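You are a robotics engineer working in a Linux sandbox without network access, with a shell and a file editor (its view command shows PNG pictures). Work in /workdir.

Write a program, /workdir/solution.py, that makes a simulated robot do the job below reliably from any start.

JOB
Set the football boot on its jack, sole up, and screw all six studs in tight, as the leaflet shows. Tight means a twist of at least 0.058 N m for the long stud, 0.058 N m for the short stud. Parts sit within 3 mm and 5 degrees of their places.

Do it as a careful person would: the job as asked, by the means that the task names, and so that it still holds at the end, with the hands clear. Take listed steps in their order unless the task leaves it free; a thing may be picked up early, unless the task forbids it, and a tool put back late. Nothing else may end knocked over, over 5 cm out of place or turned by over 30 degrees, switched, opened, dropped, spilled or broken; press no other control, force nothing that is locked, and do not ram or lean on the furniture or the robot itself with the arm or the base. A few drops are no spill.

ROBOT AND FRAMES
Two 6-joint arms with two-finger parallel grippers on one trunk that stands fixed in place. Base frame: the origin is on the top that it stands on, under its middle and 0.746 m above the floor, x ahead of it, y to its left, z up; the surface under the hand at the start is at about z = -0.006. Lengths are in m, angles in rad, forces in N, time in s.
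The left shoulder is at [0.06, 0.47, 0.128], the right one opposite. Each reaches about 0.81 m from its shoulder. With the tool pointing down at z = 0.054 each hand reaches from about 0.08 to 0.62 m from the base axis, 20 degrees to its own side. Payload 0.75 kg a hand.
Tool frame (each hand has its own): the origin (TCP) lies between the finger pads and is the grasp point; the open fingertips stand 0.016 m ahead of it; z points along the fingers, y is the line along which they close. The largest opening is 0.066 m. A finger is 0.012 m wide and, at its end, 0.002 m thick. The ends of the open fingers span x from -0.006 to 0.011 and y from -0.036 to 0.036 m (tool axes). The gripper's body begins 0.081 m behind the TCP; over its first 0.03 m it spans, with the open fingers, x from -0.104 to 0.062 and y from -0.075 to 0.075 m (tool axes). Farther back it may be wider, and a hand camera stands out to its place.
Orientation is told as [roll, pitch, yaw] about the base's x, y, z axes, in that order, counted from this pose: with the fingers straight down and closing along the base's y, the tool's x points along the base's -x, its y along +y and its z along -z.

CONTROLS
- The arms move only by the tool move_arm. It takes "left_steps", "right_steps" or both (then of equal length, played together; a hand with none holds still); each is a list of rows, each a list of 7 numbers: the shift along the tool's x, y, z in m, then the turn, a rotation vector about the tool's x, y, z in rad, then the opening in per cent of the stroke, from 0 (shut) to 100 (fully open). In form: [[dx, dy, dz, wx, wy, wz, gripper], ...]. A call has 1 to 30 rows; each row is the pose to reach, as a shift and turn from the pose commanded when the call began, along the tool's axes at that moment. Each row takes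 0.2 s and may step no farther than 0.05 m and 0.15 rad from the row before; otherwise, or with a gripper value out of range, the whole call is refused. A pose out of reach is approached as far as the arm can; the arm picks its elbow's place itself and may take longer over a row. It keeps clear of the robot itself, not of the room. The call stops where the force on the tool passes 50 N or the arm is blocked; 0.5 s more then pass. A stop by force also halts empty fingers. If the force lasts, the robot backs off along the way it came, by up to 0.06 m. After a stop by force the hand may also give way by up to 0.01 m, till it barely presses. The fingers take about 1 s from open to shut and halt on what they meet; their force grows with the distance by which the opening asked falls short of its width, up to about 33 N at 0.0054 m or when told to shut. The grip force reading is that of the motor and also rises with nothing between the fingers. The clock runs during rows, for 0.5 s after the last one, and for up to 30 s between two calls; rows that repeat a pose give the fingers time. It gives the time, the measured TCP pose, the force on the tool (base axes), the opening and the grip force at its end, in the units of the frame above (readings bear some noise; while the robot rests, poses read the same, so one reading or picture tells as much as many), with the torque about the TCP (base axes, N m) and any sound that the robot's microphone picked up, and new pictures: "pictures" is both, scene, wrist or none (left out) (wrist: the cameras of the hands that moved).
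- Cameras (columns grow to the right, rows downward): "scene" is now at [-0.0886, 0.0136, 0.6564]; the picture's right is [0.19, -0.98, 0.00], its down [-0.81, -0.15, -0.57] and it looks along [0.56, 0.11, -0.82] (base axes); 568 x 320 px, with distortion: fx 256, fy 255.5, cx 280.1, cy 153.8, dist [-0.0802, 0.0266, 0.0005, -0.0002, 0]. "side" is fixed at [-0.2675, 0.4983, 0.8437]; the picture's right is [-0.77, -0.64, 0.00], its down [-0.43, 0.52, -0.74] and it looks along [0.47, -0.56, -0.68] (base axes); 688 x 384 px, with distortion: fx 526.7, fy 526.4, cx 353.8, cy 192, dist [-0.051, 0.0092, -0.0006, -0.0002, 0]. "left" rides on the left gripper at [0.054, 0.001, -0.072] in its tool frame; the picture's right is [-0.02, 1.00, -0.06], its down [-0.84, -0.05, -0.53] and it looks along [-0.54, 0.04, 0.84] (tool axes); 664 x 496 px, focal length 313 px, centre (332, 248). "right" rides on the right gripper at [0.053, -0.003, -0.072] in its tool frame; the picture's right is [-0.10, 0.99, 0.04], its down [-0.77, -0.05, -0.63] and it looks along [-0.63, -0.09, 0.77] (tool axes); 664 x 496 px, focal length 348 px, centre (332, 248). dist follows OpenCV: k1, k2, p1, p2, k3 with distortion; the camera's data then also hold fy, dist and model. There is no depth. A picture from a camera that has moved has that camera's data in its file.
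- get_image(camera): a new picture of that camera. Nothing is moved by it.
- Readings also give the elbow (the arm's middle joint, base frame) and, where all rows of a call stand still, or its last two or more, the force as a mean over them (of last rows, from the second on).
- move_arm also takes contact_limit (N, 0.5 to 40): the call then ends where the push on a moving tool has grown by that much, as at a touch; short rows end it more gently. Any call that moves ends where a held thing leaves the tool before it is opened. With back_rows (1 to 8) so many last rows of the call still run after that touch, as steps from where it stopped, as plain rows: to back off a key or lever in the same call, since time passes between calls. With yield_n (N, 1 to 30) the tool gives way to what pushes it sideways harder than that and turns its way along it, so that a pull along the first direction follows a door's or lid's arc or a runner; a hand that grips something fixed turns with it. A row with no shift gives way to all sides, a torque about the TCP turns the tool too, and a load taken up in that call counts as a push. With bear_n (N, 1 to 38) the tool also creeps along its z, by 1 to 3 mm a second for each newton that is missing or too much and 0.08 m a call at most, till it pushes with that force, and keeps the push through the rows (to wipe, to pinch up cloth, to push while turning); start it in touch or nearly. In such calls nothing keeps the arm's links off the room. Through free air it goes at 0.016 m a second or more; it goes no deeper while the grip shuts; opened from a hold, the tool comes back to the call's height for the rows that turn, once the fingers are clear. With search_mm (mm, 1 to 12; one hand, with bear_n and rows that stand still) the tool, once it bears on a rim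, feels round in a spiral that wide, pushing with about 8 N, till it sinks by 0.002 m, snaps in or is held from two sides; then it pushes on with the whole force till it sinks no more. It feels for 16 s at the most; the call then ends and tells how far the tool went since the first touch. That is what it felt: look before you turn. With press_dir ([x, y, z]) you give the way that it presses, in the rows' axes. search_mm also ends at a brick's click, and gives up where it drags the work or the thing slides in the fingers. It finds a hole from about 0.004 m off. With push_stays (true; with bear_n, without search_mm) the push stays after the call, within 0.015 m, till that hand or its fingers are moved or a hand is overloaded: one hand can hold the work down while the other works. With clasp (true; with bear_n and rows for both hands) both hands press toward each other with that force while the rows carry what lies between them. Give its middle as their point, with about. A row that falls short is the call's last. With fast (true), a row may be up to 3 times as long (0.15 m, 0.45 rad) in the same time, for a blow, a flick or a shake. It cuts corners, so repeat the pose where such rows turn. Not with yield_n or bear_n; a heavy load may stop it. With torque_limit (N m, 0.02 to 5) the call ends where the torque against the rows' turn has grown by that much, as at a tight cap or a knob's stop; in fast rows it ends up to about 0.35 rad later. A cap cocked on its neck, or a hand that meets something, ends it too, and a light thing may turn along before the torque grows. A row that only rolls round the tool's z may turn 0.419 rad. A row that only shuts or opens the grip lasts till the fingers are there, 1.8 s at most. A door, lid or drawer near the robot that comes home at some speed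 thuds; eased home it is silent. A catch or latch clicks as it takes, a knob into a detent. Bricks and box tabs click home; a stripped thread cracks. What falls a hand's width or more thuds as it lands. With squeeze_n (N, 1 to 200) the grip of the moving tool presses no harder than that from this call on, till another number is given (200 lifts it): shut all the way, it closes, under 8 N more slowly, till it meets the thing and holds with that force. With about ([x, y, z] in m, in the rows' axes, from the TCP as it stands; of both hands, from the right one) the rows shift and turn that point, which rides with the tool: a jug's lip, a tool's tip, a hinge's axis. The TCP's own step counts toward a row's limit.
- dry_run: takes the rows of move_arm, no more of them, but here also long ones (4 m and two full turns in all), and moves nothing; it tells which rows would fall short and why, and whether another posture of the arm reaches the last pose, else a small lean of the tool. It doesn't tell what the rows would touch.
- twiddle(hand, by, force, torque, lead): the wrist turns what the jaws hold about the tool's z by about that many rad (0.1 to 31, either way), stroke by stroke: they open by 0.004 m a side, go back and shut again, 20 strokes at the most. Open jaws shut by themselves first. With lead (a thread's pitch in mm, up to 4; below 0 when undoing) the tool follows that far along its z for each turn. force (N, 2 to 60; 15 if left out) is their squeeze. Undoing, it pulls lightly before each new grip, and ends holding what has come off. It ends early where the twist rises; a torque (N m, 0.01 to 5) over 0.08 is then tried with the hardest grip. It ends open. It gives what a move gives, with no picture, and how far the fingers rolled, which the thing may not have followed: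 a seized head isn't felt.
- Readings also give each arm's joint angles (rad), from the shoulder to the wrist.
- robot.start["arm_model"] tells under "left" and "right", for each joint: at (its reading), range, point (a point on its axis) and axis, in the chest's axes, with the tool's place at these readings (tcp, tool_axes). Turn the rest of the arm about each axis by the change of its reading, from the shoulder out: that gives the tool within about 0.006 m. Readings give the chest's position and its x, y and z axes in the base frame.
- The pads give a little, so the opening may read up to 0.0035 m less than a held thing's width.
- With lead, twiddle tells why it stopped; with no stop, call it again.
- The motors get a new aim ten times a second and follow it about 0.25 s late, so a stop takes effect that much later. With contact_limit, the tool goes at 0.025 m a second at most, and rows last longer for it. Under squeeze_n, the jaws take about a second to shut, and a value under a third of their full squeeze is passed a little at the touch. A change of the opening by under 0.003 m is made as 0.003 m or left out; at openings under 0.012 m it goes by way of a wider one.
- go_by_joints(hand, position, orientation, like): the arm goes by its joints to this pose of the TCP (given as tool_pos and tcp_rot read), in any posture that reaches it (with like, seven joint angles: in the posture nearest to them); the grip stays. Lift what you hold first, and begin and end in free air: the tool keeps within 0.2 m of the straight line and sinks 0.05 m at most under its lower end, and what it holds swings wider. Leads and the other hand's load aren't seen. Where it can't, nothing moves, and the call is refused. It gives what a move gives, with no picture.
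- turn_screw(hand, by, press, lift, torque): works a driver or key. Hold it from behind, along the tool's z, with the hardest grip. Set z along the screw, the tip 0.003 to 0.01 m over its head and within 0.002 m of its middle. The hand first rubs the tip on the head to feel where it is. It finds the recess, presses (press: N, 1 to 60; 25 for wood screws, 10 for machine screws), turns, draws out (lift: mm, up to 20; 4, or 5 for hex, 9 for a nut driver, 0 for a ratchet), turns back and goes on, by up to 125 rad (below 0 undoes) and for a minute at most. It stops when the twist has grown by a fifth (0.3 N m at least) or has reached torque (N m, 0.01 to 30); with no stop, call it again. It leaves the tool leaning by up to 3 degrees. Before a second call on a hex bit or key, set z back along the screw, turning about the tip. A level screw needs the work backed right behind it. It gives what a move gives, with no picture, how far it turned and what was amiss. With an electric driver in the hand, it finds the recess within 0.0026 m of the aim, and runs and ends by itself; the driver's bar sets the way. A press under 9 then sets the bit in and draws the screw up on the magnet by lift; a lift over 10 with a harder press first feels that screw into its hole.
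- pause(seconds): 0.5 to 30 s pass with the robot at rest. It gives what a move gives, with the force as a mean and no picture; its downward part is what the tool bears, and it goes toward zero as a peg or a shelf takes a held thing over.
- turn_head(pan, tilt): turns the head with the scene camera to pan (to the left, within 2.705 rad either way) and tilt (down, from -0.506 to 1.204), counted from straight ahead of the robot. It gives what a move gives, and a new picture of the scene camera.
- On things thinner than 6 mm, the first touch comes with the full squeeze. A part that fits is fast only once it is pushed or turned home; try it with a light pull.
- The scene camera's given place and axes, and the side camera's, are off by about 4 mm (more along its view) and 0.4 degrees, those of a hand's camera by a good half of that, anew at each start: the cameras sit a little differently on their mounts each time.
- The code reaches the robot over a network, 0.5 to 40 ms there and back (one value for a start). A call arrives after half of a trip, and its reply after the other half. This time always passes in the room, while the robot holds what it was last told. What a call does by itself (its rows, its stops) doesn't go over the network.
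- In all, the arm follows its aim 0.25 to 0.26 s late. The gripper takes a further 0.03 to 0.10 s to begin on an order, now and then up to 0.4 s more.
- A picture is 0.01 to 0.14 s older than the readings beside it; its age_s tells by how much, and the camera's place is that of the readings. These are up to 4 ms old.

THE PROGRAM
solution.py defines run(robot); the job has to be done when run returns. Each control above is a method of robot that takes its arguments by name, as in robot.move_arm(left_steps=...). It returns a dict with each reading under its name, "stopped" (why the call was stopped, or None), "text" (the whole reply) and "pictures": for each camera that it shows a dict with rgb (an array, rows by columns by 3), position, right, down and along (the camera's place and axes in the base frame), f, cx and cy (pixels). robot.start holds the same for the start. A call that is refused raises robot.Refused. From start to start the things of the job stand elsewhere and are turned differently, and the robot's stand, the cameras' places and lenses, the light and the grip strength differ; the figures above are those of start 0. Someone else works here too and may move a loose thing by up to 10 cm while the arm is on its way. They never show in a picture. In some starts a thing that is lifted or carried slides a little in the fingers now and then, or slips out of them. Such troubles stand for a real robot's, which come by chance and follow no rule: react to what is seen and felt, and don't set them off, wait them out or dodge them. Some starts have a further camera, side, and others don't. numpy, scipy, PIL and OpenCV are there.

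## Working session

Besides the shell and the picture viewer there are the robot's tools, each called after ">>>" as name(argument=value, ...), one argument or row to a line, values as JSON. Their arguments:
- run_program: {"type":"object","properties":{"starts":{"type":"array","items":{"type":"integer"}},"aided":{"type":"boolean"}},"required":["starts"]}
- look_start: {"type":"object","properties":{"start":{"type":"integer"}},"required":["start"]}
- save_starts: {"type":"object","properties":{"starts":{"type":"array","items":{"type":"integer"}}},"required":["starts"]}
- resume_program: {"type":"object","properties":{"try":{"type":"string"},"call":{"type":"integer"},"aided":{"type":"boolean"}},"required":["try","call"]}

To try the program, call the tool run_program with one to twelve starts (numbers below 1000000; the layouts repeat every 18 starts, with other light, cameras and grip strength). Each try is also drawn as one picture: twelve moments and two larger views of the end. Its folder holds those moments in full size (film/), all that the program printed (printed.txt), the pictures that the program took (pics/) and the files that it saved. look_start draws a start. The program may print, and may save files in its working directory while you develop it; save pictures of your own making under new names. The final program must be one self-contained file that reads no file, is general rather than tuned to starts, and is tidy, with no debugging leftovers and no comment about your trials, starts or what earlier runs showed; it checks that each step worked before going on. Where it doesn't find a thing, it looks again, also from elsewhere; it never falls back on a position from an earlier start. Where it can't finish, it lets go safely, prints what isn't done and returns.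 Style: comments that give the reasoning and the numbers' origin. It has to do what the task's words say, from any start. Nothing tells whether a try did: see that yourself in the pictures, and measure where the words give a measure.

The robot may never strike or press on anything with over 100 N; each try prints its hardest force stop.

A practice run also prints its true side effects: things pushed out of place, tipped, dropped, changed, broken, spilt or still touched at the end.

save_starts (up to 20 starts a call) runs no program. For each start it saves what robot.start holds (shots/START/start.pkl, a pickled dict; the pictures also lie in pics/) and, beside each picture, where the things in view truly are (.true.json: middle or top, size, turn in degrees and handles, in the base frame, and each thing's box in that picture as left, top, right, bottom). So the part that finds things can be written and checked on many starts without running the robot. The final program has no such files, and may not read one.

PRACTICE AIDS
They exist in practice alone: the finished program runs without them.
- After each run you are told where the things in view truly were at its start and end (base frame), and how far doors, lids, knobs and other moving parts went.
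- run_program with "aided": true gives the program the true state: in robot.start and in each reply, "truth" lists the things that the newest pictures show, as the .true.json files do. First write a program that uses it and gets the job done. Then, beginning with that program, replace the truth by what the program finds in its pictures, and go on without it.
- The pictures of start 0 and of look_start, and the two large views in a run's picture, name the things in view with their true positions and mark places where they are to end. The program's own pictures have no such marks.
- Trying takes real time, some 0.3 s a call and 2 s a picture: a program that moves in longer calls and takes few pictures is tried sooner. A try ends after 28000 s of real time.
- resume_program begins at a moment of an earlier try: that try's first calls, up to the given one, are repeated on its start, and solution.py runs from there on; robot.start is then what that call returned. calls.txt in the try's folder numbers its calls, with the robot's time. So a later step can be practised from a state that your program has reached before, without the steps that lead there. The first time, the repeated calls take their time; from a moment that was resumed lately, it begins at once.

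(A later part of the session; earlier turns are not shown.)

```bash
cd /workdir && cat src/84_fetch.py src/86_screw.py
```

```text
# ------------------------------------------------ finding and fetching studs

KINDS = ["short"] * 4 + ["long"] * 2        # for each socket, in the leaflet's order
ASTRIDE = 0.027                             # the opening round a stud: 5 mm to spare on each side
PUSHING = 0.006                             # makes the two tips one square pusher
HOVER = 0.025
CATCH = 0.25                                # the turn with which the thread takes hold


def make_out(views, place, bench):
    """The stud that best explains these pictures of a place, with its fit and lead."""
    found, pixel = [], views[0].project(place)
    for ground in np.unique(bench.ground(place + ring(0.012))):
        for kind in DOME:
            stud = Stud(kind, shift(views[0].on_level(pixel, ground + FLAT * bench.mm)), bench.mm)
            fit, lead = stud.fit_resting(views, ground)
            if colour_kind(views[0], stud.place) == kind:
                found += [(stud, fit, lead)] if bench.ground(stud.place) == ground else []
                break
    stud, fit, lead = max(found, key=itemgetter(1), default=(stud, 0, 0))
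    # One picture cannot tell on which side of a step it lies.
    return stud, fit, lead if len(found) <= len(views) else 0


def inspect(shop, place):
    """Look closely at a place, from more sides while in doubt; tells if a stud was found."""
    bench, arm = shop.bench, shop.nearest_arm(place)
    views, toward = [], -UP
    for _ in range(3):
        view = shop.look_at(arm, place + ring(0.012, 0.008, 8), (0.13, 0.3), 0.9, toward)
        for known in shop.studs:
            known.hide_in(view, 1)
        if not views:
            place = next((spot for spot in likely_places([view], bench, Solids(shop.things()))
                          if length(spot - place) < 0.02), place)
        views.append(view)
        # Studs fit by 0.9 to 1.7; corners of other things by under 0.8, and in one view only.
        stud, fit, lead = make_out(views, place, bench)
        note("inspect", view.no, stud.kind, fit, stud.place * 1e3, stud, lead)
        if fit < 0.45 or (fit > 0.9 and lead > 0.15):
            break
        place, toward = stud.place, 0.7 * rot_z(2.1) @ unit((place - view.eye) * [1, 1, 0]) - UP
    found = fit > 0.73 and all(length(stud.place - known.place) > 0.012 for known in shop.studs)
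    shop.studs += [stud] if found else []
    return found


def wide_views(shop):
    """Fresh pictures of the whole table: from the head, and from a hand over each part."""
    for arm in shop.arms:
        arm.park()
    views = [shop.overview()]
    for y in (0.22, 0.03, -0.14, -0.32):
        for x in (0.16, 0.36):
            place = np.array([x, y, shop.bench.table + 0.02]) + RANDOM.uniform(-0.03, 0.03, 3) * [1, 1, 0]
            # Looking aslant toward the jack also shows what lies under the boot.
            toward = RANDOM.uniform(0, 0.7) * unit(shop.bench.jack[:3, 3] - place) - UP
            views.append(shop.look_at(shop.nearest_arm(place), place + ring(0.05, 0, 8), (0.3, 0.42),
                                      0.9, toward))
    return views


def search(shop, places):
    """Inspect these places in turn till all studs are known, or a few were in vain."""
    limit = len(shop.blanks) + 3 + shop.setbacks
    for place in places:
        if len(shop.studs) == len(KINDS) or len(shop.blanks) == limit:
            break
        if all(length(place - stud.place) > 0.012 for stud in shop.studs):
            try:
                found = inspect(shop, place)
            except Trouble:         # no hand gets there for now
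                found = False
            shop.blanks += [] if found else [place]


def survey(shop, views):
    """Search the likeliest places in these pictures, first those that were not tried before."""
    for view, known in itertools.product(views, shop.studs):
        known.hide_in(view, 3)
    search(shop, sorted(likely_places(views, shop.bench, Solids(shop.furniture())),
                        key=lambda place: count_near(place, shop.blanks)))


def find_missing(shop):
    search(shop, shop.leads[::-1])
    shop.leads = []
    if len(shop.studs) < len(KINDS):
        survey(shop, wide_views(shop))


def pinch(frame, axes, opening):
    """The tool pose, in a stud's frame, that has it as deep between the fingers as the ground
    lets it: the fingertips stay 1 mm above what the stud lies on."""
    grip = pose(axes) @ shift([-0.003, 0, -0.0105])
    tool = frame @ grip
    tips = carry(tool, np.vstack([finger_points(opening, sign)[:6] for sign in (1, -1)]))
    too_low = frame[2, 3] - (FLAT - 1.2) * MM - tips[:, 2].min()
    return backed(grip, max(0, too_low) / max(0.3, -tool[2, 2]))


def side_grip(frame, slant, lean=0.0, flip=0.0):
    """A pinch across the hexagon, the fingers `slant` off the stem's direction and leaning
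    sideways by `lean`. Unless it is flipped, the camera is on the dome's side."""
    sine, cosine = math.sin(slant), math.cos(slant)
    axes = rot_z(lean) @ axes_from([0, -sine, -cosine], [0, -cosine, sine]) @ rot_z(flip)
    return pinch(frame, axes, ASTRIDE)


def pick_effort(arm, tool, solids, opening=ASTRIDE):
    """What it costs to come down to this pose and shut the fingers: more for each side on which
    they would touch something if they came 3 mm off."""
    hand = np.vstack([hand_balls(opening), hand_balls(2 * FLAT * MM)])
    cost = arm.effort([raised(tool, by) for by in (0, HOVER / 2, HOVER)], solids, padded(hand, 0.04))
    if cost < math.inf:
        roomy = moved_balls(tool, padded(hand, 0.09))
        cost += sum(0.7 * np.any(solids.distance(roomy[:, :3] + aside) < roomy[:, 3])
                    for aside in ring(3 * MM, MM, 8))
    return cost


def stud_in(shop, socket, spin):
    """The pose of a stud whose tip is just at a socket's mouth."""
    mouth = shop.boot @ shift(SOCKETS[socket] * shop.bench.mm)
    return mouth @ pose(rot_y(math.pi) @ rot_z(spin), TIP * shop.bench.mm * UP)


def peeking(tool):
    """Up and back from a socket, so that the camera sees it over the held stud."""
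    return shift(0.024 * UP - 0.027 * unit(tool[:3, 2] * [1, 1, 0])) @ tool


def best_spin(shop, arm, socket, grip, solids, room=0.12):
    """The cost and the side from which a stud in this grip is best brought to a socket."""
    balls, choices = padded(hand_balls(ASTRIDE), room), []
    for spin in np.radians(np.arange(0, 360, 12)):
        tool, turned = (stud_in(shop, socket, spin - by) @ grip for by in (0, CATCH))
        choices.append((arm.effort([tool, turned, raised(tool, HOVER), peeking(tool)], solids, balls),
                        spin))
    return min(choices)


def direct_plans(shop, stud, sockets):
    """Rows of cost, stud, arm, grip and socket: the ways to take it straight to a socket."""
    solids, plans = Solids(shop.things(but=stud)), []
    for arm, slant in itertools.product(shop.arms, np.radians([30, 40, 47, 55, 63, 72, 80])):
        grips = [(3 * abs(lean), side_grip(stud.frame, slant, lean)) for lean in (0, -0.2, 0.2)]
        cost, grip = min(((extra + pick_effort(arm, stud.frame @ grip, solids), grip)
                          for extra, grip in grips), key=itemgetter(0))
        if cost < math.inf:
            # About 55 degrees shares the turn out well and lets the camera see the stud's tilt.
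            # After a setback, chance has a say, so that a way that failed is not just repeated.
            cost += 2 * abs(slant - 0.96) + 0.3 * shop.setbacks * RANDOM.uniform()
            plans += [(cost + best_spin(shop, arm, socket, grip, solids)[0], stud, arm, grip, socket)
                      for socket in sockets]
    return plans


def any_grips(frame):
    """Rows of extra cost, grip and opening, for merely moving a stud."""
    upright = angle_between(frame[:3, 2], UP)
    grips = [(abs(slant - upright) + 3 * abs(lean), side_grip(frame, slant, lean, flip), ASTRIDE)
             for slant in np.radians(np.arange(30, 151, 15)) for lean in (0, -0.2, 0.2)
             for flip in (0, math.pi)]
    if abs(upright - math.pi / 2) < 0.2:
        # End to end, for a stud that lies along an edge.
        grips += [(1 + abs(lean), pinch(frame, rot_z(lean) @ axes_from([0, -1, 0], [way, 0, 0]), 0.034),
                   0.034) for lean in np.arange(-0.75, 0.8, 0.25) for way in (1, -1)]
    return grips


def pick_stud(shop, stud, arm, grip, opening=ASTRIDE):
    arm.other.park()
    arm.travel(raised(stud.frame @ grip, HOVER), opening)
    view = shop.picture(arm)
    shop.lose(stud)
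    shop.misses.append(stud.place)
    before = stud.frame
    fit = stud.find_again(view)
    rival = Stud(stud.kind, stud.frame, stud.mm).fit_resting([view], shop.bench.ground(stud.place))[0]
    frame = stud.frame
    note("pick", view.no, arm.side, stud.kind, fit, (frame - before)[:3, 3] * 1e3, rival, stud)
    if fit < max(0.45, rival - 0.3):
        raise Trouble(f"a {stud.kind} stud no longer lies as it was seen")
    arm.line(raised(frame @ grip, 0.004), 0.005)
    miss = arm.settle(frame @ grip, inverse(grip)[:3, 3], 0.8 * MM, MM)
    # In free air it gets to within 3 mm; if not, a finger has come down on something. Where
    # that keeps happening, a shallower hold has to do.
    width = arm.grip(0) if length(miss) < (3 + 0.5 * count_near(stud.place, shop.misses)) * MM else 0
    note("gripped", miss * 1e3, width)
    if not 0.012 < width < opening - 0.008:
        arm.grip(opening)
        arm.line(raised(arm.tool, HOVER))
        raise Trouble(f"the fingers did not close on the {stud.kind} stud")
    arm.hold(inverse(grip), stud.balls())
    shop.in_hand = stud
    arm.line(raised(arm.tool, HOVER), 0.006)
    del shop.leads[-1], shop.misses[-1]


def free_place(shop, arm, grip, opening):
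    """Where a stud in this grip can be laid so that it is easy to fetch later."""
    bench, hand = shop.bench, padded(hand_balls(opening), 0.04)
    solids = Solids(shop.things() + boot_solids(seat_pose(bench), bench.mm))
    places = grid(np.arange(0.12, 0.45, 0.025), np.arange(-0.36, 0.36, 0.025), [0.0]).reshape(-1, 3)
    places[:, 2] = bench.table + FLAT * bench.mm
    around = np.vstack([ring(radius, 0, 12) for radius in (0.01, 0.025, 0.04)])
    places = [place for place in places if solids.distance(place + around).min() > 0.006]
    choices = []
    for count, place in enumerate(sorted(places, key=lambda place: length(place - arm.tool[:3, 3]))):
        for way in np.radians(np.arange(0, 360, 30)):
            frame = pose(rot_z(way) @ turn([math.pi / 2, 0, 0]), place)
            cost = arm.effort([frame @ grip, raised(frame @ grip, 0.04)], solids, hand)
            if cost < math.inf:
                later = min(max(pick_effort(taker, frame @ side_grip(frame, slant), solids)
                                for slant in (0.82, 1.1)) for taker in shop.arms)
                choices.append((cost + 3 * later + shop.setbacks * RANDOM.uniform(), frame))
        # The longer it has looked, the less choosy it is.
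        choice = cheapest(choice for choice in choices if choice[0] < 1.5 + 0.1 * count)
        if choice:
            return choice[0]
    raise Trouble("there is no free place to lay a stud")


def lay_down(shop, arm):
    stud, grip, opening = shop.in_hand, inverse(arm.held), arm.width + 0.012
    # The side that faces away from the hand goes down, a flat if a small lean gives that.
    lean = heading(grip[:3, 2]) + math.pi / 2
    grip = pose(rot_z(np.clip(math.remainder(lean, math.pi / 3), -0.2, 0.2) - lean)) @ grip
    lying = pose(turn([math.pi / 2, 0, 0]))
    grip = max(grip, pinch(lying, grip[:3, :3], opening), key=lambda grip: grip[1, 3])
    stud.frame = free_place(shop, arm, grip, opening)
    tool = stud.frame @ grip
    arm.travel(raised(tool, HOVER))
    arm.line(raised(tool, 0.004), 0.005)
    arm.settle(tool, arm.held[:3, 3], tries=2)
    arm.grip(opening)
    shop.in_hand = None
    shop.leads.append(stud.place)
    arm.line(raised(arm.tool, 0.04), 0.006)
    find_missing(shop)


def nudge(shop, stud):
    """Push a stud that the fingers cannot get round into the open, with their tips nearly shut."""
    others, everything = Solids(shop.things(but=stud)), Solids(shop.things())
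    balls = padded(hand_balls(PUSHING), 0.06) + [0, 0, 0, 1.2 * MM]
    around = np.vstack([ring(radius, 0, 12) for radius in (0.012, 0.02, 0.03)])
    choices = []
    for way in ring(1):
        track = stud.place + np.outer(np.linspace(0, 0.03, 7), way)
        gaps = others.distance(track)
        cramped = np.mean(others.distance(track[-1] + around) < 0.004)
        for _ in range(80 if gaps.min() > gaps[0] - MM else 0):
            height, aside, lean = RANDOM.uniform([-0.006, -0.003, 0], [0.0045, 0.003, 1.1])
            axes = (turn(lean ** 2 * RANDOM.choice(ring(1))) @ axes_from(-UP, way)
                    @ rot_z(RANDOM.integers(4) * math.pi / 2))
            tool = pose(axes, stud.place + height * UP + aside * np.cross(UP, way))
            start, end = (shift(by * way) @ tool @ shift([-0.003, 0, -0.016]) for by in (-0.02, 0.018))
            for arm in shop.arms:
                cost = arm.effort([start, raised(start, HOVER)], everything, balls)
                if cost < math.inf:
                    cost += arm.effort(straight(start, end, 0.005) + [raised(end, HOVER)], others, balls)
                    choices.append((cost + 8 * cramped + 100 * (height + abs(aside)) + lean ** 2,
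                                    arm, start, end, track[-1]))
    choice = cheapest(choices)
    if choice is None:
        return False
    arm, start, end, place = choice
    arm.other.park()
    arm.travel(raised(start, HOVER), PUSHING)
    arm.line(raised(start, 0.004), 0.005)
    arm.settle(start, 0.016 * UP, along=MM)
    shop.lose(stud)
    shop.misses.append(stud.place)
    shop.leads.append(place)
    arm.line(end, 0.003)
    note("nudged", arm.side, (end - start)[:3, 3] * 1e3, (arm.tool - end)[:3, 3] * 1e3, start[:3, 2], stud)
    arm.line(raised(end, HOVER), 0.006)
    find_missing(shop)
    return True


def move_stud(shop, stud):
    """Get a stud that is hard to fetch to where it is easier; tells whether it was reached."""
    solids = Solids(shop.things(but=stud))
    misses = count_near(stud.place, shop.misses)
    cost, arm, *hold = min(
        ((extra + misses * RANDOM.uniform() + pick_effort(arm, stud.frame @ grip, solids, opening),
          arm, grip, opening) for extra, grip, opening in any_grips(stud.frame) for arm in shop.arms),
        key=itemgetter(0))
    # Where the best grip is cramped on most sides, a push comes first; then the two take turns.
    if (cost == math.inf or (misses + (cost > 5)) % 2) and nudge(shop, stud):
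        return True
    if cost < math.inf:
        pick_stud(shop, stud, arm, *hold)
        lay_down(shop, arm)
    return cost < math.inf


def is_handy(shop, stud):
    """Whether it can be taken with ease to any of its sockets once the boot is on the jack."""
    standing, shop.boot = shop.boot, seat_pose(shop.bench)
    sockets = {socket for socket, kind in enumerate(KINDS) if kind == stud.kind}
< truncated lines 305-319 >
...hich has some play on its jack; gives where the socket's mouth is."""
    hiding = Solids(shop.things(boot=False) + [stud.solid() for stud in more])
    boot, fit = track_sole(view, shop.boot, shop.bench.mm, hiding, **options)
    note("socket", view.no, fit, (carry(boot, SOCKETS[socket] * shop.bench.mm) - carry(shop.boot, SOCKETS[socket] * shop.bench.mm)) * 1e3)
    if fit < 0.3:
        shop.seated = False
        raise Trouble("the sole is not to be seen where it should be")
    return boot, carry(boot, SOCKETS[socket] * shop.bench.mm)


def see_held_stud(stud, arm, view):
    """Follow a stud that slides or pivots midway between the fingers; gives its fit."""
    frame = view.tool @ arm.held
    sight = axes_from(frame[:3, 3] - view.eye, view.tool[:3, 1])
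    shifts = [[0.4 * MM], [1.3 * MM], [1.5 * MM]] * sight.T
    turns = np.array([0.15 * frame[:3, 2], 0.08 * view.tool[:3, 1]])

    def best_from(start, shifts, turns):
        return max((stud.refine(view, start @ pose(rot_z(spin)), shifts, turns)
                    for spin in (-0.26, 0, 0, 0.26, 0.52)), key=itemgetter(1))

    # A slide away from the camera shows only in its size, and a tilt hardly at all, as it is
    # seen nearly end on. So each has to earn its place.
    stud.frame, fit = best_from(frame, shifts[:2], turns[:1])
    slid, better = best_from(shift(4.5 * MM * sight[:, 2]) @ frame, shifts, turns[:1])
    note("in hand", view.no, fit, better, (slid - frame)[:3, 3] @ sight * 1e3, stud)
    if better > fit + 0.03 and (slid - frame)[:3, 3] @ sight[:, 2] > 2 * MM:
        stud.frame, fit = slid, better
    pivoted, better = stud.refine(view, stud.frame, shifts[:2], turns)
    if better > fit + 0.03:
        stud.frame, fit = pivoted, better
    note("  so", fit, better, (stud.frame - frame)[:3, 3] @ sight * 1e3, turn_of(inverse(frame) @ stud.frame))
    arm.hold(inverse(view.tool) @ stud.frame, stud.balls())
    return fit


def see_mouth(shop, arm, socket, **options):
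    """The socket's mouth, and the line of sight to it, with the held stud in the same picture."""
    view = shop.picture(arm)
    see_held_stud(shop.in_hand, arm, view)
    mouth = see_socket(shop, view, socket, [shop.in_hand], **options)[1]
    return mouth, unit(mouth - view.eye)


def is_caught(shop, arm, socket):
    """A caught stud is seen on its socket's axis. In doubt, a short pull takes the boot along.

    Only what shows across the line of sight counts, as depth is seen ten times less well.
    """
    stud, pressing, tool = shop.in_hand, arm.command, arm.tool
    mouth, sight = see_mouth(shop, arm, socket)
    miss, before = mouth - carry(stud.frame, TIP * stud.mm * UP), mouth - stud.place

    def across(vector):
        return length(np.cross(vector, sight))

    note("caught?", miss @ axes_from(sight, UP) * 1e3, miss * 1e3)
    if across(miss) < 1.5 * MM:
        return True
    way = 0.8 * UP + 0.6 * unit(tool[:3, 2] * [1, 1, 0])
    for pull in (0.006, 0.009, 0.012):      # friction may swallow the first millimetres
        if across((arm.tool - tool)[:3, 3]) < 4 * MM:
            arm.line(shift(pull * way) @ tool, 0.002, free=False)
    parted = across(see_mouth(shop, arm, socket, depth=3 * MM)[0] - stud.place - before)
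    note("pulled", parted * 1e3, across((arm.tool - tool)[:3, 3]) * 1e3, (arm.tool - tool)[:3, 3] * 1e3, arm)
    if parted < 2.5 * MM:
        arm.send([pressing] * 2)
    elif miss[2] < -2 * MM:
        # The tip was bearing on the boss, so it lies farther along the line of sight than thought.
        arm.hold(shift(sight @ tool[:3, :3] * miss[2] / sight[2]) @ arm.held, stud.balls())
    return parted < 2.5 * MM


def start_stud(shop, arm, socket):
    """Stand the held stud in a socket, turn it till the thread has caught it, and let go."""
    stud, solids = shop.in_hand, Solids(shop.things())
    # The socket's lead-in takes a tip that is a millimetre or two off; later tries go round.
    for aside in np.vstack([np.zeros((2, 3)), ring(1.5 * MM, 0, 3)]):
        cost, spin = best_spin(shop, arm, socket, inverse(arm.held), solids)
        if cost == math.inf:        # the room that was planned is there to be used up
            cost, spin = best_spin(shop, arm, socket, inverse(arm.held), solids, 0.05)
        if cost == math.inf:
            break
        arm.travel(peeking(arm.placing(stud_in(shop, socket, spin))))
        view = shop.picture(arm)
        if see_held_stud(stud, arm, view) < 0.28:       # it fits by 0.33 to 0.5 where it belongs
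            raise Trouble(f"the {stud.kind} stud sits badly in the fingers")
        shop.boot, mouth = see_socket(shop, view, socket, [stud])
        spin = min(spin + np.arange(-1, 1, 0.05), key=lambda spin: length(
            turn_of(inverse(stud.frame) @ stud_in(shop, socket, spin))))
        tool = shift(aside) @ arm.placing(stud_in(shop, socket, spin))
        tip = carry(arm.held, TIP * stud.mm * UP)
        arm.line(raised(tool, 0.016), 0.008)
        arm.line(raised(tool, 0.007), 0.003)
        miss = arm.settle(raised(tool, 0.004), tip, 0.6 * MM, MM)
        # Straight down from the pose that was reached, so that no joint has to turn back. The
        # mouth's height is known to 2 mm; the soft arm turns the rest into a few newtons.
        down = raised(arm.tool, miss[2] - 0.009)
        turned = pose(rot_z(-CATCH), mouth) @ shift(-mouth) @ down
        caught = True       # in doubt, let go: a caught stud would lift the boot off its jack
        try:
            arm.line(down, 0.0015, free=False)
            note("down", miss * 1e3, (carry(arm.tool, tip) - mouth) * 1e3, arm)
            arm.through(straight(down, turned, 1, 0.04), free=False)
            caught = is_caught(shop, arm, socket)
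        finally:
            if caught:
                stud.frame, stud.socket = stud_in(shop, socket, spin - CATCH), socket
                shop.studs.append(stud)
                shop.in_hand = None
                arm.grip(ASTRIDE)
                arm.line(raised(backed(arm.tool, 0.01), 0.02), 0.006)
        if caught:
            return
        # Straight up: turning back down here could let the thread take after all.
        arm.line(raised(arm.tool, HOVER), 0.006, free=False)
    raise Trouble(f"the thread does not catch the {stud.kind} stud")


def at_roll(arm, tool, angle):
    """The same tool pose, but with the last joint at this angle."""
    return tool @ pose(rot_z(angle - joints_for(arm.side, tool)[5]))


def over(stud, height):
    """The tool along a standing stud with its fingertips at this height over the stud's middle."""
    return stud.frame @ pose(np.diag([1.0, -1, -1]), (height + 0.016) * UP)


def turning_arm(shop, stud):
    solids, balls = Solids(shop.furniture()), padded(hand_balls(SPINNING), 0.05)
    choice = cheapest((arm.effort([at_roll(arm, over(stud, height), angle) for height in (0, 0.02)
                                   for angle in np.linspace(-2.3, 2.3, 7)], solids, balls)
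                       + length(arm.tool[:3, 3] - stud.place), arm) for arm in shop.arms)
    if choice is None:
        raise Trouble("neither hand has room to turn over a stud")
    choice[0].other.park()
    return choice[0]


def from_both_sides(shop, stud, arm):
    first = 0.6 if arm.q[5] > -1 else -2.4
    arm.travel(at_roll(arm, over(stud, DOME[stud.kind][1] * stud.mm + 0.008), first), OPEN)
    view = shop.picture(arm)
    arm.roll(-3 if first > 0 else 3)
    return view, shop.picture(arm)


def see_standing_stud(shop, stud, views):
    """Measure the stud in two opposite views; gives the gap that is left under its flange."""
    boots, mouths = zip(*(see_socket(shop, view, stud.socket) for view in views))
    mouth = np.mean(mouths, 0)
    shop.boot = shift(mouth - mouths[1]) @ boots[1]
    for view, seen in zip(views, mouths):       # so that the cameras' errors cancel
        view.camera = shift(mouth - seen) @ view.camera
    insert = shop.boot @ shift(SOCKETS[stud.socket] * stud.mm)
    # An empty insert's rim fits by 0.8; with a stud over it, by 0.3 at the most.
    if find_shape(views[0], insert, outline(ring(INSERT * stud.mm), 0.6 * MM), 2)[1] > 0.55:
        shop.studs.remove(stud)
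        raise Trouble(f"the {stud.kind} stud has fallen out of its socket")
    trials = []
    for spin, sunk in itertools.product(np.radians(np.arange(0, 60, 10)), np.arange(-1, 7, 1.5) * MM):
        frame = raised(stud_in(shop, stud.socket, spin), -sunk)
        trials.append((sum(stud.scorer(view, frame, MM)(frame[None])[0] for view in views), frame))
    fits = max(([stud.refine(view, frame, 0.6 * MM * LEVEL, 0.08 * UP[None]) for view in views]
                for _, frame in sorted(trials, key=itemgetter(0))[-3:]),
               key=lambda pair: pair[0][1] + pair[1][1])
    stud.frame = pose(between(fits[0][0], fits[1][0], 0.5)[:3, :3],
                      crossing(views, [frame[:3, 3] for frame, _ in fits]))
    gap = stud.place[2] + FOOT * stud.mm - mouth[2]
    note("standing", views[0].no, fits[0][1], fits[1][1], (stud.place - mouth) * 1e3, "gap", gap * 1e3, turn_of(inverse(fits[0][0]) @ fits[1][0])[2], stud)
    # Orange fits by 0.6 in each view; silver mirrors the white sole and may reach only half that.
    if fits[0][1] + fits[1][1] < (0.75 if stud.kind == "short" else 0.43):
        shop.lose(stud)
        raise Trouble(f"the {stud.kind} stud does not stand in its socket")
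    return gap


def check_hold(arm):
    # The hexagon reads 13 to 16.5 mm between the pads, the boss under it 17.4 and more.
    if arm.reply["stopped"] or not 0.012 < arm.width < 0.0172:
        raise Trouble("the fingers have no hold on the standing stud")


def regrip(arm, tool, squeeze):
    """Open, roll back by whole flats, make good the arm's drift and shut again."""
    if not arm.opening:
        arm.grip(SPINNING)
        arm.roll(-math.floor((arm.q[5] + STROKE / 2 + 0.1) / (math.pi / 3)) * math.pi / 3)
    miss = arm.settle(at_roll(arm, tool, arm.q[5]), 0.012 * UP, 1.2 * MM, MM, 3)
    arm.grip(0, squeeze)
    note("regrip", miss * 1e3, (arm.tool - tool)[:3, 3] * 1e3, arm)
    check_hold(arm)


def turn_stud(stud, arm, by):
    """Turn it on by this angle; gives the twist that is read at the end."""
    stud.turns += by / (2 * math.pi)
    arm.roll(by)
    check_hold(arm)
    return arm.twist()


def run_down(stud, arm, tool, goal):
    """Spin a stud in by whole strokes, with a light grip, till it has made so many turns."""
    while stud.turns < goal - 0.1:
        regrip(arm, tool, 10)
        turn_stud(stud, arm, min(2 * math.pi * (goal - stud.turns), STROKE / 2 - arm.q[5]))


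def pull_tight(stud, arm, tool):
    """Turn in small steps till the stud has stopped and holds the twist that is asked.

    The twist counts from that of the free steps, which is the joint's friction. Fingertips that
    rub on the boss add up to 0.18 N m more. But only a stud that has stopped prises the fingers
    apart, which takes 0.14 N m at the least: 20 N on corners that are 7 mm off line.
    """
    for _ in range(6):
        regrip(arm, tool, 20)
        narrowest, stiff = arm.width, False
        while arm.q[5] < STROKE / 2 - 0.2:
            friction = np.median(arm.free_twists)
            # Half a radian past the stop, the fingers would walk off the hexagon.
            twist = turn_stud(stud, arm, 0.06 if stiff else 0.2) - friction
            note("  step", int(stiff), "%.1f %.2f" % (arm.width * 1e3, arm.twist()))
            narrowest = min(narrowest, arm.width)
            needed = TIGHT if arm.width > narrowest + 0.45 * MM else TIGHT + 0.18
            if twist > needed:
                # One reading is good to 0.025 N m only.
                twist = np.mean([turn_stud(stud, arm, 0.01) for _ in range(3)]) - friction
                note("  readings", twist, needed, friction, stud.turns)
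                if twist > needed + 0.03:
                    return
            stiff = twist > 0.08 or needed == TIGHT
            arm.free_twists += [] if stiff else [twist + friction]
    raise Trouble(f"a {stud.kind} stud turns without getting tight")


def tighten(shop, stud):
    arm = turning_arm(shop, stud)
    gap = see_standing_stud(shop, stud, from_both_sides(shop, stud, arm))
    # The fingertips stay 3 mm over the boss, and the hexagon sinks between them.
    tool = over(stud, FOOT * stud.mm - gap + 3 * MM)
    roll = (joints_for(arm.side, tool)[5] + STROKE / 2) % (math.pi / 3) - STROKE / 2
    tool = at_roll(arm, tool, roll)
    arm.opening = SPINNING
    arm.roll(roll - arm.q[5])
    arm.settle(raised(tool, gap + 0.02), 0.012 * UP, along=4 * MM)
    arm.line(raised(tool, 0.002), 0.005)
    # Whole strokes must end short of the seat. The gap may read a millimetre too wide, but all
    # studs of a set take the same number of turns, to within a third of one.
    usual = min((other.turns - 0.5 for other in shop.studs if other.tight), default=math.inf)
    try:
        run_down(stud, arm, tool, min(usual, stud.turns + gap / stud.mm / PITCH
                                      - (0.6 if usual < math.inf else 1.5)))
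        pull_tight(stud, arm, tool)
    finally:
        arm.grip(ASTRIDE)
        arm.line(raised(arm.tool, HOVER), 0.006)
    gap = see_standing_stud(shop, stud, from_both_sides(shop, stud, arm))
    if gap > 1.6 * MM and stud.turns < usual:
        raise Trouble(f"a {stud.kind} stud binds {gap / MM:.1f} mm above its seat")
    stud.tight = True
    note("TIGHT", stud.kind, stud.socket, stud.turns)


def fetch_stud(shop, kind):
    """Stand one more stud of this kind in its socket, or at least bring one nearer to that."""
    loose = [stud for stud in shop.studs if stud.kind == kind and stud.socket is None]
    empty = [socket for socket, wanted in enumerate(KINDS)
             if wanted == kind and all(stud.socket != socket for stud in shop.studs)]
    plan = cheapest(plan for stud in loose if count_near(stud.place, shop.misses) % 4 < 2
                    for plan in direct_plans(shop, stud, empty))
    if plan:
        stud, arm, grip, socket = plan
        note("plan", arm.side, socket, "slant", math.degrees(math.acos(-grip[2, 2])))
        pick_stud(shop, stud, arm, grip)
        start_stud(shop, arm, socket)
    elif not any(move_stud(shop, stud) for stud in loose):
        for stud in loose:      # what seems out of all reach may have been seen wrongly
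            shop.lose(stud)
        find_missing(shop)


def fit_stud(shop, kind):
    """Get one more stud of this kind in tight, going on from wherever it is."""
    if not shop.seated:
        mount_boot(shop)
    for _ in range(4):          # enough to find one, move it, start it and tighten it
        for stud in shop.studs:
            if stud.socket is not None and not stud.tight:
                checkpoint(shop, "started")
                return tighten(shop, stud)
        fetch_stud(shop, kind)
    raise Trouble(f"no {kind} stud lies within reach")
```

```bash
cd /workdir && cat src/20_arm.py src/70_workshop.py src/90_run.py; tail -12 src/84_fetch.py; head -12 src/86_screw.py
```

```text
# -------------------------------------------------------------------- arms

# How far each joint's command must lead it before it moves (rad), from slow to-and-fro steps.
FRICTION = np.array([3.5, 10.5, 6.5, 2.5, 1.5, 6.0]) * 0.001
NO_LOAD = np.zeros((0, 4))


class Arm:
    """One arm, steered by where its tool truly is.

    The joints read wrong by constant offsets, and the two long links bend a little with
    reach; `errors` holds these (6 + 2 numbers) and the camera's error on its bracket (6).
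    A command must also lead the reading by the joint's sag and friction.
    """

    def __init__(self, robot, side, obstacles):
        self.robot, self.side, self.obstacles = robot, side, obstacles
        self.other = None         # the other arm
        self.opening = OPEN
        self.held = None          # the pose of what is held, in the tool frame,
        self.load = NO_LOAD       # and balls round it
        self.free_twists = [0.13] * 5       # read while rolling freely; at first, the usual value
        self.read(robot.start)
        self.forget_command()
        self.forget_errors()

    def read(self, reply):
        self.reply = reply
        axes = Rotation.from_euler("xyz", reply[self.side + "_tcp_rot"]).as_matrix()
        self.as_read = pose(axes @ np.diag([-1, 1, -1]), reply[self.side + "_tool_pos"])
        self.q_read = joints_for(self.side, self.as_read)
        self.width = reply[self.side + "_width"]

    def forget_command(self):
        """The robot has moved its command by itself: count on from where the arm is."""
        self.command, self.sag = self.q_read.copy(), np.zeros(6)

    def forget_errors(self):
        """Till they are known, the margin that is kept free on the way has to cover them."""
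        self.errors, self.margin = np.zeros(14), 0.03

    @staticmethod
    def joint_error(q, errors):
        outer = FOREARM * math.sin(q[1] + q[2])
        reach = UPPER_ARM * math.sin(q[1] + CRANK) + outer
        return errors[:6] + [0, errors[6] * (reach - 0.4), errors[7] * (outer - 0.28), 0, 0, 0]

    @property
    def q(self):
        return self.q_read + self.joint_error(self.q_read, self.errors)

    @property
    def tool(self):
        return tool_pose(self.side, self.q)

    def send(self, commands, **options):
        """Play joint commands as rows; gives the reason if the robot stopped them."""
        for first in range(0, len(commands), 30):
            part = commands[first:first + 30]
            back = inverse(tool_pose(self.side, self.command))
            ways = [back @ tool_pose(self.side, q) for q in part]
            grip = min(100.0, 100 * self.opening / OPEN)
            rows = [[*map(float, way[:3, 3]), *map(float, turn_of(way)), grip] for way in ways]
            self.read(self.robot.move_arm(**{self.side + "_steps": rows}, **options))
            self.other.read(self.reply)     # it sags when it is handed a load
            self.command = part[-1]
            if self.reply["stopped"] or "bear_n" in options:
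                self.forget_command()
                return self.reply["stopped"]
        return None

    def follow(self, path, free=True, **options):
        """Go through these true joint angles. In free air, the lag that is left tells the sag."""
        before = last = self.q_read
        lead = np.clip(self.command - self.q_read - self.sag, -FRICTION, FRICTION)
        commands = []
        for q in path:
            wanted = q - self.joint_error(q - self.errors[:6], self.errors)
            # Steps of 3 mrad and more take up all the friction; smaller ones only a share.
            lead = np.clip(lead + (wanted - last) * FRICTION / 0.0015, -FRICTION, FRICTION)
            commands.append(wanted + self.sag + lead)
            last = wanted
        stopped = self.send(commands + commands[-1:], **options)
        if free and not stopped:
            lead, moved = self.command - self.q_read - self.sag, self.q_read - before
            expected = np.where(np.abs(moved) > 0.002, self.command - last - self.sag,
                                np.clip(lead, -FRICTION, FRICTION))
            self.sag += 0.8 * (lead - expected)
        return stopped

    def through(self, tools, **options):
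        path = [joints_for(self.side, tool) for tool in tools]
        if np.abs(np.diff([self.q] + path, axis=0)).max() > 0.5:
            raise Trouble(f"the {self.side} arm cannot go straight from here")
        stopped = self.follow(path, **options)
        if stopped:
            raise Trouble(f"the {self.side} arm was {stopped}")

    def line(self, goal, step=0.015, **options):
        self.through(straight(self.tool, goal, step), **options)

    def settle(self, goal, point=(0, 0, 0), within=1.0 * MM, along=1.5 * MM, tries=5):
        """Bring a point of the tool frame to where the goal pose has it; gives the miss.

        The wrist has far less friction than shoulder and elbow, so it alone makes the last
        corrections across the tool, at the price of a fraction of a degree.
        """
        target, sag = carry(goal, point), self.sag.copy()
        for _ in range(tries):
            # Lag that no sag explains means touch: asking for more would only press harder.
            self.sag = np.clip(self.sag, sag - 0.01, sag + 0.01)
            tool = self.tool
            miss = tool[:3, :3].T @ (target - carry(tool, point))
            if abs(miss[2]) > along or length(turn_of(inverse(tool) @ goal)) > 0.03:
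                self.line(goal)
            elif length(miss[:2]) > within:
                self.swing(miss, point)
            else:
                break
        return target - carry(self.tool, point)

    def swing(self, by, point, **options):
        """Move a point across the tool (tool axes) by turning the hand about the wrist."""
        swing = turn(np.array([-by[1], by[0], 0]) / (HAND + point[2]))
        goal = self.tool @ pose(swing, -HAND * UP) @ shift(HAND * UP)
        return self.follow([joints_for(self.side, goal)], **options)

    def roll(self, by):
        """Turn the last joint alone; such rows may be 0.419 rad long."""
        parts = np.linspace(0, by, math.ceil(abs(by) / 0.41) + 1)[1:]
        return self.send([self.command + part * np.eye(6)[5] for part in parts])

    def twist(self):
        """The torque against a forward roll as read, the joint's own friction included."""
        return float(-self.as_read[:3, 2] @ self.reply[self.side + "_wrist_torque"])

    def grip(self, opening, squeeze=200):
        """Work the fingers; gives their width. Their jolt frees the joints, so the push that
        friction was holding back is eased first."""
        lead = np.clip(self.command - self.q_read - self.sag, -FRICTION, FRICTION)
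        self.opening = opening
        if opening:
            self.held, self.load = None, NO_LOAD
        self.send([self.q_read + self.sag + 0.3 * lead] * 2, squeeze_n=squeeze)
        return self.width

    def hold(self, held, balls):
        self.held, self.load = held, moved_balls(held, balls)

    def placing(self, frame):
        """The tool pose that brings what is held to this pose."""
        return frame @ inverse(self.held)

    def effort(self, tools, solids, balls):
        """How awkward these tool poses are; infinite if one is out of reach or touches."""
        joints = [joints_for(self.side, tool) for tool in tools]
        if all(in_range(q) for q in joints) and all(
                self.clearance(q, solids, balls) > 0 for q in joints):
            return max(map(awkwardness, joints))
        return math.inf

    def clearance(self, q, solids, balls):
        """The least gap between the solids and this arm with these balls on its tool."""
        elbow, wrist, tool = chain(self.side, q)
        links = np.vstack([np.linspace(elbow, wrist, 7), 0.7 * elbow + 0.3 * SHOULDER[self.side]])
        gaps = solids.distance(np.vstack([carry(tool, balls[:, :3]), links]))
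        return float(np.min(gaps - np.r_[balls[:, 3], [0.045] * len(links)]))

    def surroundings(self, opening):
        return Solids(self.obstacles(self)), np.vstack([hand_balls(opening), self.load])

    def solids(self, q):
        """This arm and its load as an obstacle to the other."""
        elbow, wrist, tool = chain(self.side, q)
        half, load = self.width / 2, self.load[:, :3]
        return [rod(SHOULDER[self.side], elbow, 0.05), rod(elbow, wrist, 0.045),
                box(tool, load.min(0, initial=0), load.max(0, initial=0)),
                box(tool, [-0.04, -0.04, -0.24], [0.04, 0.04, -0.08], 0.02),
                box(tool, [-0.106, -0.03, -0.16], [0.065, 0.03, -0.06]),
                box(tool, [-0.036, -0.077, -0.12], [0.036, 0.077, -0.06]),
                box(tool, [-0.024, -half - 0.03, -0.06], [0.033, half + 0.03, -0.02]),
                box(tool, [-0.012, -half - 0.015, -0.02], [0.021, half + 0.015, 0.016])]

    def route(self, goal, margin, flare):
        """Joint-space corners of a clear way to the goal, or None. Next to an end that is itself
        tighter than the margin, the way need only open out by `flare` for each m."""
        solids, balls = self.surroundings(self.opening or self.width)
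        start = self.q
        ends = [(q, self.clearance(q, solids, balls) - MM) for q in (start, goal)]

        def room(q):
            """How far the arm may go from here without a new test; 0 if it is too tight here."""
            needed = min(margin, *(gap + flare * span(q, end) for end, gap in ends))
            gap = self.clearance(q, solids, balls)
            return 0 if gap < needed else max(gap - needed / 2, 2 * MM)

        def open_way(a, b):
            pieces = [(a, b)]
            for a, b in pieces:
                middle = (a + b) / 2
                free = room(middle)
                if not free:
                    return False
                pieces += [(a, middle), (middle, b)] if span(a, b) > 2 * free else []
            return True

        def span(a, b):
            # About the farthest that any part of the arm goes: each joint's lever, in m.
            return float(np.abs(b - a) @ [0.5, 0.5, 0.4, 0.2, 0.2, 0.11])

        def shortened(corners):
            last = next(k for k in reversed(range(len(corners)))
                        if k < 2 or open_way(corners[0], corners[k]))
            return corners[:1] + (shortened(corners[last:]) if last else [])

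        if open_way(start, goal):
            return [start, goal]
        # Two trees of ways grow from the ends, by short steps and by long ones, till they meet.
        trees = [[[start]], [[goal]]]
        for attempt in range(600):
            own, other = trees[attempt % 2], trees[1 - attempt % 2]
            if attempt % 4 < 2:
                tool = tool_pose(self.side, own[RANDOM.integers(len(own))][-1])
                q = joints_for(self.side, shift(RANDOM.normal(0.03 * UP, 0.025)) @ tool
                               @ pose(turn(RANDOM.normal(0, 0.08, 3))))
            else:
                q = start + (goal - start) * RANDOM.uniform(-0.1, 1.1)
                q += min(1.0, 0.15 + attempt / 200) * RANDOM.normal(0, [0.5, 0.3, 0.4, 0.7, 0.5, 0.9])
                q[1:3] -= RANDOM.uniform(0, 0.25, 2)        # there is more room higher up
            q = np.clip(q, LOWEST, HIGHEST)
            branch = min(own, key=lambda path: span(path[-1], q))
            if not (room(q) and open_way(branch[-1], q)):
                continue
            own.append(branch + [q])
            for facing in sorted(other, key=lambda path: span(path[-1], q))[:3]:
                if open_way(q, facing[-1]):
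                    corners = own[-1] + facing[::-1]
                    return shortened(corners[::-1] if attempt % 2 else corners)
        return None

    def rows_between(self, a, b):
        """Joint angles on the way from a to b, spaced as rows may be, and closer near things."""
        fine = np.linspace(a, b, 101)
        steps = np.diff([tool_pose(self.side, q) for q in fine], axis=0)
        # Rows needed for each fine step, with room under the limits of 0.05 m and 0.15 rad.
        rows = np.maximum(np.linalg.norm(steps[:, :3, 3], axis=1) / 0.034,
                          np.linalg.norm(steps[:, :3, :3], axis=(1, 2)) / 2 ** 0.5 / 0.115)
        rows = np.maximum(rows, np.abs(b - a).max() / 100 / 0.25)
        # The arm cuts corners, and a stop takes a row's time, so both shrink with the row.
        solids, balls = self.surroundings(self.opening or self.width)
        gaps = np.array([self.clearance(q, solids, balls) for q in fine[2::4]])
        rows = np.r_[0, np.cumsum(rows / np.clip(gaps / 0.04, 0.25, 1).repeat(4))]
        marks = np.linspace(0, rows[-1], math.ceil(rows[-1] + 1e-6) + 1)
        marks[0] = 0.3 * marks[1]       # a short first row takes up the friction
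        return [a + (b - a) * part for part in np.interp(marks, rows, np.linspace(0, 1, 101))]

    def travel(self, goal, opening=None):
        """Go to a tool pose by a clear way; the fingers narrow before it or widen after it."""
        if opening and opening < self.opening:
            self.grip(opening)
        q = joints_for(self.side, goal)
        reached = length(tool_pose(self.side, q) - goal) < MM
        corners = reached and (self.route(q, self.margin, 0.2) or self.route(q, self.margin / 2, 0.04))
        if not corners:
            raise Trouble(f"the {self.side} arm finds no clear way")
        stopped = self.follow([q for leg in zip(corners, corners[1:]) for q in self.rows_between(*leg)])
        if stopped:
            raise Trouble(f"the {self.side} arm was {stopped}")
        if opening and opening > self.opening:
            self.grip(opening)

    def park(self):
        """Out to its own side, where it hides nothing and is in nobody's way."""
        place = SHOULDER[self.side] + [0.24, 0, 0.14]
        if length(self.tool[:3, 3] - place) > 0.04:
            self.travel(pose(np.diag([-1.0, 1, -1]), place))


# -------------------------------------------------------------- the workshop

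class Workshop:
    """The robot, all that it knows of the things before it, and its ways of looking."""

    def __init__(self, robot):
        self.robot = robot
        self.left, self.right = self.arms = [Arm(robot, side, self.obstacles)
                                             for side in ("left", "right")]
        self.left.other, self.right.other = self.right, self.left
        self.brackets = {arm: View(robot.start["pictures"][arm.side], arm).bracket
                         for arm in self.arms}
        self.bench = Bench(self.arms)
        self.boot = None        # the boot's pose while it rests somewhere
        self.seated = False     # whether it was last seen sitting on its jack
        self.studs = []         # those that lie or stand at a known place
        self.in_hand = None     # the stud that is being carried
        self.leads = []         # where a stud was last seen before it got away
        self.blanks = []        # where one was looked for in vain
        self.misses = []        # where the fingers tried for one and did not lift it
        self.setbacks = 0       # failed tries at the present step

    def nearest_arm(self, place):
        """The arm to look or work at a place with; the other one makes way."""
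        arm = min(self.arms, key=lambda arm: length(place - SHOULDER[arm.side])
                  + 0.3 * length(place - arm.tool[:3, 3]))
        arm.other.park()
        return arm

    def lose(self, stud):
        """This stud is no longer known to be where it was."""
        self.studs.remove(stud)
        self.leads.append(stud.place.copy())

    def furniture(self):
        boot = [] if self.boot is None else boot_solids(self.boot, self.bench.mm)
        return self.bench.solids() + boot

    def things(self, but=None, boot=True):
        return ((self.furniture() if boot else self.bench.solids())
                + [stud.solid() for stud in self.studs if stud is not but])

    def obstacles(self, arm):
        return self.things() + arm.other.solids(arm.other.q)

    def picture(self, arm):
        return View(self.robot.get_image(camera=arm.side)["pictures"][arm.side], arm)

    def overview(self, pan=0.0, tilt=0.98):
        return View(self.robot.turn_head(pan=pan, tilt=tilt)["pictures"]["scene"])

    def viewpoints(self, arm, target, distances, slant, count=500, toward=-UP):
        """Reachable tool poses, with their joints, from which the camera has the target a
        little beyond its fingertips, looking at most `slant` off the given direction."""
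        eye = self.brackets[arm][:3, 3]
        sight = axes_from([0.005, 0, 0.02] - eye, [1, 0, 0])
        middle = axes_from(toward, [1, 0.1, 0.1])
        found = []
        for _ in range(count):
            side, spin = RANDOM.uniform(-math.pi, math.pi, 2)
            looking = middle @ rot_z(side) @ rot_y(slant * RANDOM.uniform() ** 0.7) @ rot_z(spin)
            tool = pose(looking @ sight.T, target - RANDOM.uniform(*distances) * looking[:, 2])
            tool = tool @ shift(-eye)
            q = joints_for(arm.side, tool)
            if in_range(q):
                found.append((tool, q))
        return found

    def in_sight(self, arm, tool, points, solids):
        """Which points the hand's camera would see from this tool pose, fingers open."""
        camera = tool @ self.brackets[arm]
        x, y, z = carry(inverse(camera), points).T
        # Above the fingertips the whole width is free, below them only the gap.
        framed = (np.abs(y) < 0.58 * z) & (np.abs(x) < np.where(y < -0.25 * z, 0.8, 0.25) * z)
        return framed & ~solids.hide(camera[:3, 3], points)

    def look_at(self, arm, points, distances, slant=0.7, toward=-UP):
        """A picture of these points from a clear viewpoint: near, square on and easy to reach."""
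        solids, balls = arm.surroundings(OPEN)
        hiding, target = Solids(self.furniture()), points.mean(0)

        def cost(choice):
            tool, q = choice
            sight = target - carry(tool, self.brackets[arm][:3, 3])
            return (10 * (1 - self.in_sight(arm, tool, points, hiding).mean()) + 20 * length(sight)
                    + 2 * angle_between(sight, toward) + 0.5 * length(q - arm.q) + awkwardness(q))

        for tool, q in sorted(self.viewpoints(arm, target, distances, slant, 1500, toward), key=cost):
            if arm.clearance(q, solids, balls) > arm.margin:
                arm.travel(tool, OPEN)
                return self.picture(arm)
        raise Trouble(f"the {arm.side} hand has nowhere to look from")

    def calibrate(self, arm, wanted=6):
        """Look at holes and bolts from very different postures and solve for the arm's errors."""
        bench, taken, views = self.bench, [], []
        for attempt in range(wanted + 6):
            marks = bench.landmarks(bench.numbers) + MM * UP
            solids, balls = arm.surroundings(OPEN)

            def worth(choice):
                tool, q = choice
                seen = self.in_sight(arm, tool, marks, solids)
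                novelty = min((length((q - other) * [2, 2, 1.5, 1, 1, 0.5]) for other in taken),
                              default=-length(q - arm.q))
                return 3 * seen[:6].all() + 0.2 * seen.sum() + novelty - awkwardness(q)

            choices = [choice for part in (0.15, 0.35, 0.5) for choice in self.viewpoints(
                arm, between(bench.rack, bench.jack, part)[:3, 3], (0.2, 0.4), 0.85)]
            # Till it is calibrated, the hand may be 15 mm and 8 degrees from where it is read.
            tool, q = next((choice for choice in sorted(choices, key=worth, reverse=True)
                            if arm.clearance(choice[1], solids, balls) > arm.margin + 0.015),
                           (None, None))
            if tool is None:
                continue
            arm.travel(tool, OPEN)
            taken.append(q)
            view = self.picture(arm)
            if bench.note_holes(view, 0.2 if len(views) < 2 else 0.08):
                bench.solve()
                holes = bench.sightings[view]
                bench.note_landmarks(view, 12, solids)
                bench.sightings[view] = holes | bench.sightings[view]
                bench.solve()
                views.append(view)
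            if len(views) == wanted:
                arm.margin = 0.015
                return views
        raise Trouble(f"the {arm.side} hand's camera does not make out the rack's holes")

    def get_bearings(self):
        """Find jack, rack and leaflet and calibrate both arms; gives the pictures taken."""
        for arm in self.arms:
            arm.park()
            arm.forget_errors()
        self.bench = Bench(self.arms)
        for pan, tilt in ((0, 0.98), (-0.3, 0.9), (0.3, 1.05)):
            overview = self.overview(pan, tilt)
            if self.bench.find_roughly(overview) and self.bench.find_leaflet(overview):
                break
        if self.bench.numbers is None:
            raise Trouble("jack and rack are not to be seen")
        self.boot = find_boot([overview], self.bench)[0]
        views = []
        for arm in (self.right, self.left):
            arm.other.park()
            views += self.calibrate(arm)
        for reach in (6, 2):
            for view in views:
                self.bench.note_landmarks(view, reach, Solids(self.furniture()))
            miss = self.bench.solve(6)
        if miss > 0.8:
            raise Trouble("the arms' calibration does not agree with the pictures")
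        return views + [overview]


# ------------------------------------------------------------------ the job

def clear_jack(shop):
    """Lay out the studs that the boot would cover, or that lie awkwardly."""
    find_missing(shop)
    settled = []
    for _ in range(20):
        stud = next((stud for stud in shop.studs if stud not in settled), None)
        if stud is None:
            break
        if is_handy(shop, stud) or not move_stud(shop, stud):
            settled.append(stud)


def take_stock(shop):
    """After a mishap: fingers that meet have lost their load; a stud still held is laid down."""
    for arm in shop.arms:
        if not arm.opening and arm.grip(0) < 0.003:
            arm.grip(ASTRIDE)
            shop.in_hand = None
        if shop.in_hand and arm.held is not None:
            lay_down(shop, arm)


def keep_trying(shop, step, *arguments, tries=8):
    for count in range(tries):
        shop.setbacks = count
        try:
            take_stock(shop)
            return step(shop, *arguments)
        except (Trouble, shop.robot.Refused) as trouble:
            note("TROUBLE", trouble)
            reason = trouble
    raise Trouble(reason)


def work(shop):
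    if not shop.seated:
        keep_trying(shop, clear_jack)
        checkpoint(shop, "cleared")
        keep_trying(shop, mount_boot)
    for kind in KINDS[sum(stud.tight for stud in shop.studs):]:
        checkpoint(shop, "next stud")
        keep_trying(shop, fit_stud, kind)
    keep_trying(shop, mount_boot)       # a last look that the work has not shifted it


def withdraw(shop, arm):
    """Set down on the table what the hand may still hold, and take it out of the way."""
    if arm.held is not None:
        solids, balls = Solids(shop.things()), np.vstack([hand_balls(OPEN), arm.load])
        height = shop.bench.table + np.max(balls[:, 2] + balls[:, 3]) + MM
        rows = grid(np.arange(0.1, 0.45, 0.04), np.arange(-0.5, 0.5, 0.04), range(6)).reshape(-1, 3)
        choice = cheapest((length(tool - arm.tool) + arm.effort([tool, raised(tool, 0.05)], solids, balls),
                           tool) for tool in flat_poses(rows, height) @ pose(rot_y(math.pi)))
        if choice is None:
            raise Trouble("there is no free place on the table")
        arm.travel(raised(choice[0], 0.05))
        arm.line(choice[0], 0.005, free=False)
        arm.grip(OPEN)
        arm.line(raised(arm.tool, 0.08))
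    arm.park()


def run(robot):
    shop = Workshop(robot)
    try:
        survey(shop, keep_trying(shop, Workshop.get_bearings, tries=3))
        checkpoint(shop, "surveyed")
        work(shop)
        print("Done: the boot sits on its jack and all six studs are tight.")
    except Trouble as trouble:
        print(f"Not done, because {trouble}: the boot is {'' if shop.seated else 'not '}on its jack, "
              f"and {len(KINDS) - sum(stud.tight for stud in shop.studs)} studs are not tight.")
    for arm in sorted(shop.arms, key=lambda arm: arm.held is not None):
        try:
            keep_trying(shop, withdraw, arm, tries=3)
        except Trouble as trouble:
            print(f"The {arm.side} hand is not clear, because {trouble}.")
    return cost < math.inf


def is_handy(shop, stud):
    """Whether it can be taken with ease to any of its sockets once the boot is on the jack."""
    standing, shop.boot = shop.boot, seat_pose(shop.bench)
    sockets = {socket for socket, kind in enumerate(KINDS) if kind == stud.kind}
    reached = {plan[-1] for plan in direct_plans(shop, stud, sockets) if plan[0] < 2.5}
    shop.boot = standing
    return reached == sockets


# ------------------------------------------------------- screwing a stud in

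TIGHT = 0.058               # N m, as the job asks
PITCH = 1.0                 # mm a turn
STROKE = 5 * math.pi / 3    # five flats, so that the fingers meet flats again after going back
SPINNING = 0.024            # the opening that clears the corners


def see_socket(shop, view, socket, more=(), **options):
    """Follow the boot, which has some play on its jack; gives where the socket's mouth is."""
    hiding = Solids(shop.things(boot=False) + [stud.solid() for stud in more])
    boot, fit = track_sole(view, shop.boot, shop.bench.mm, hiding, **options)
```

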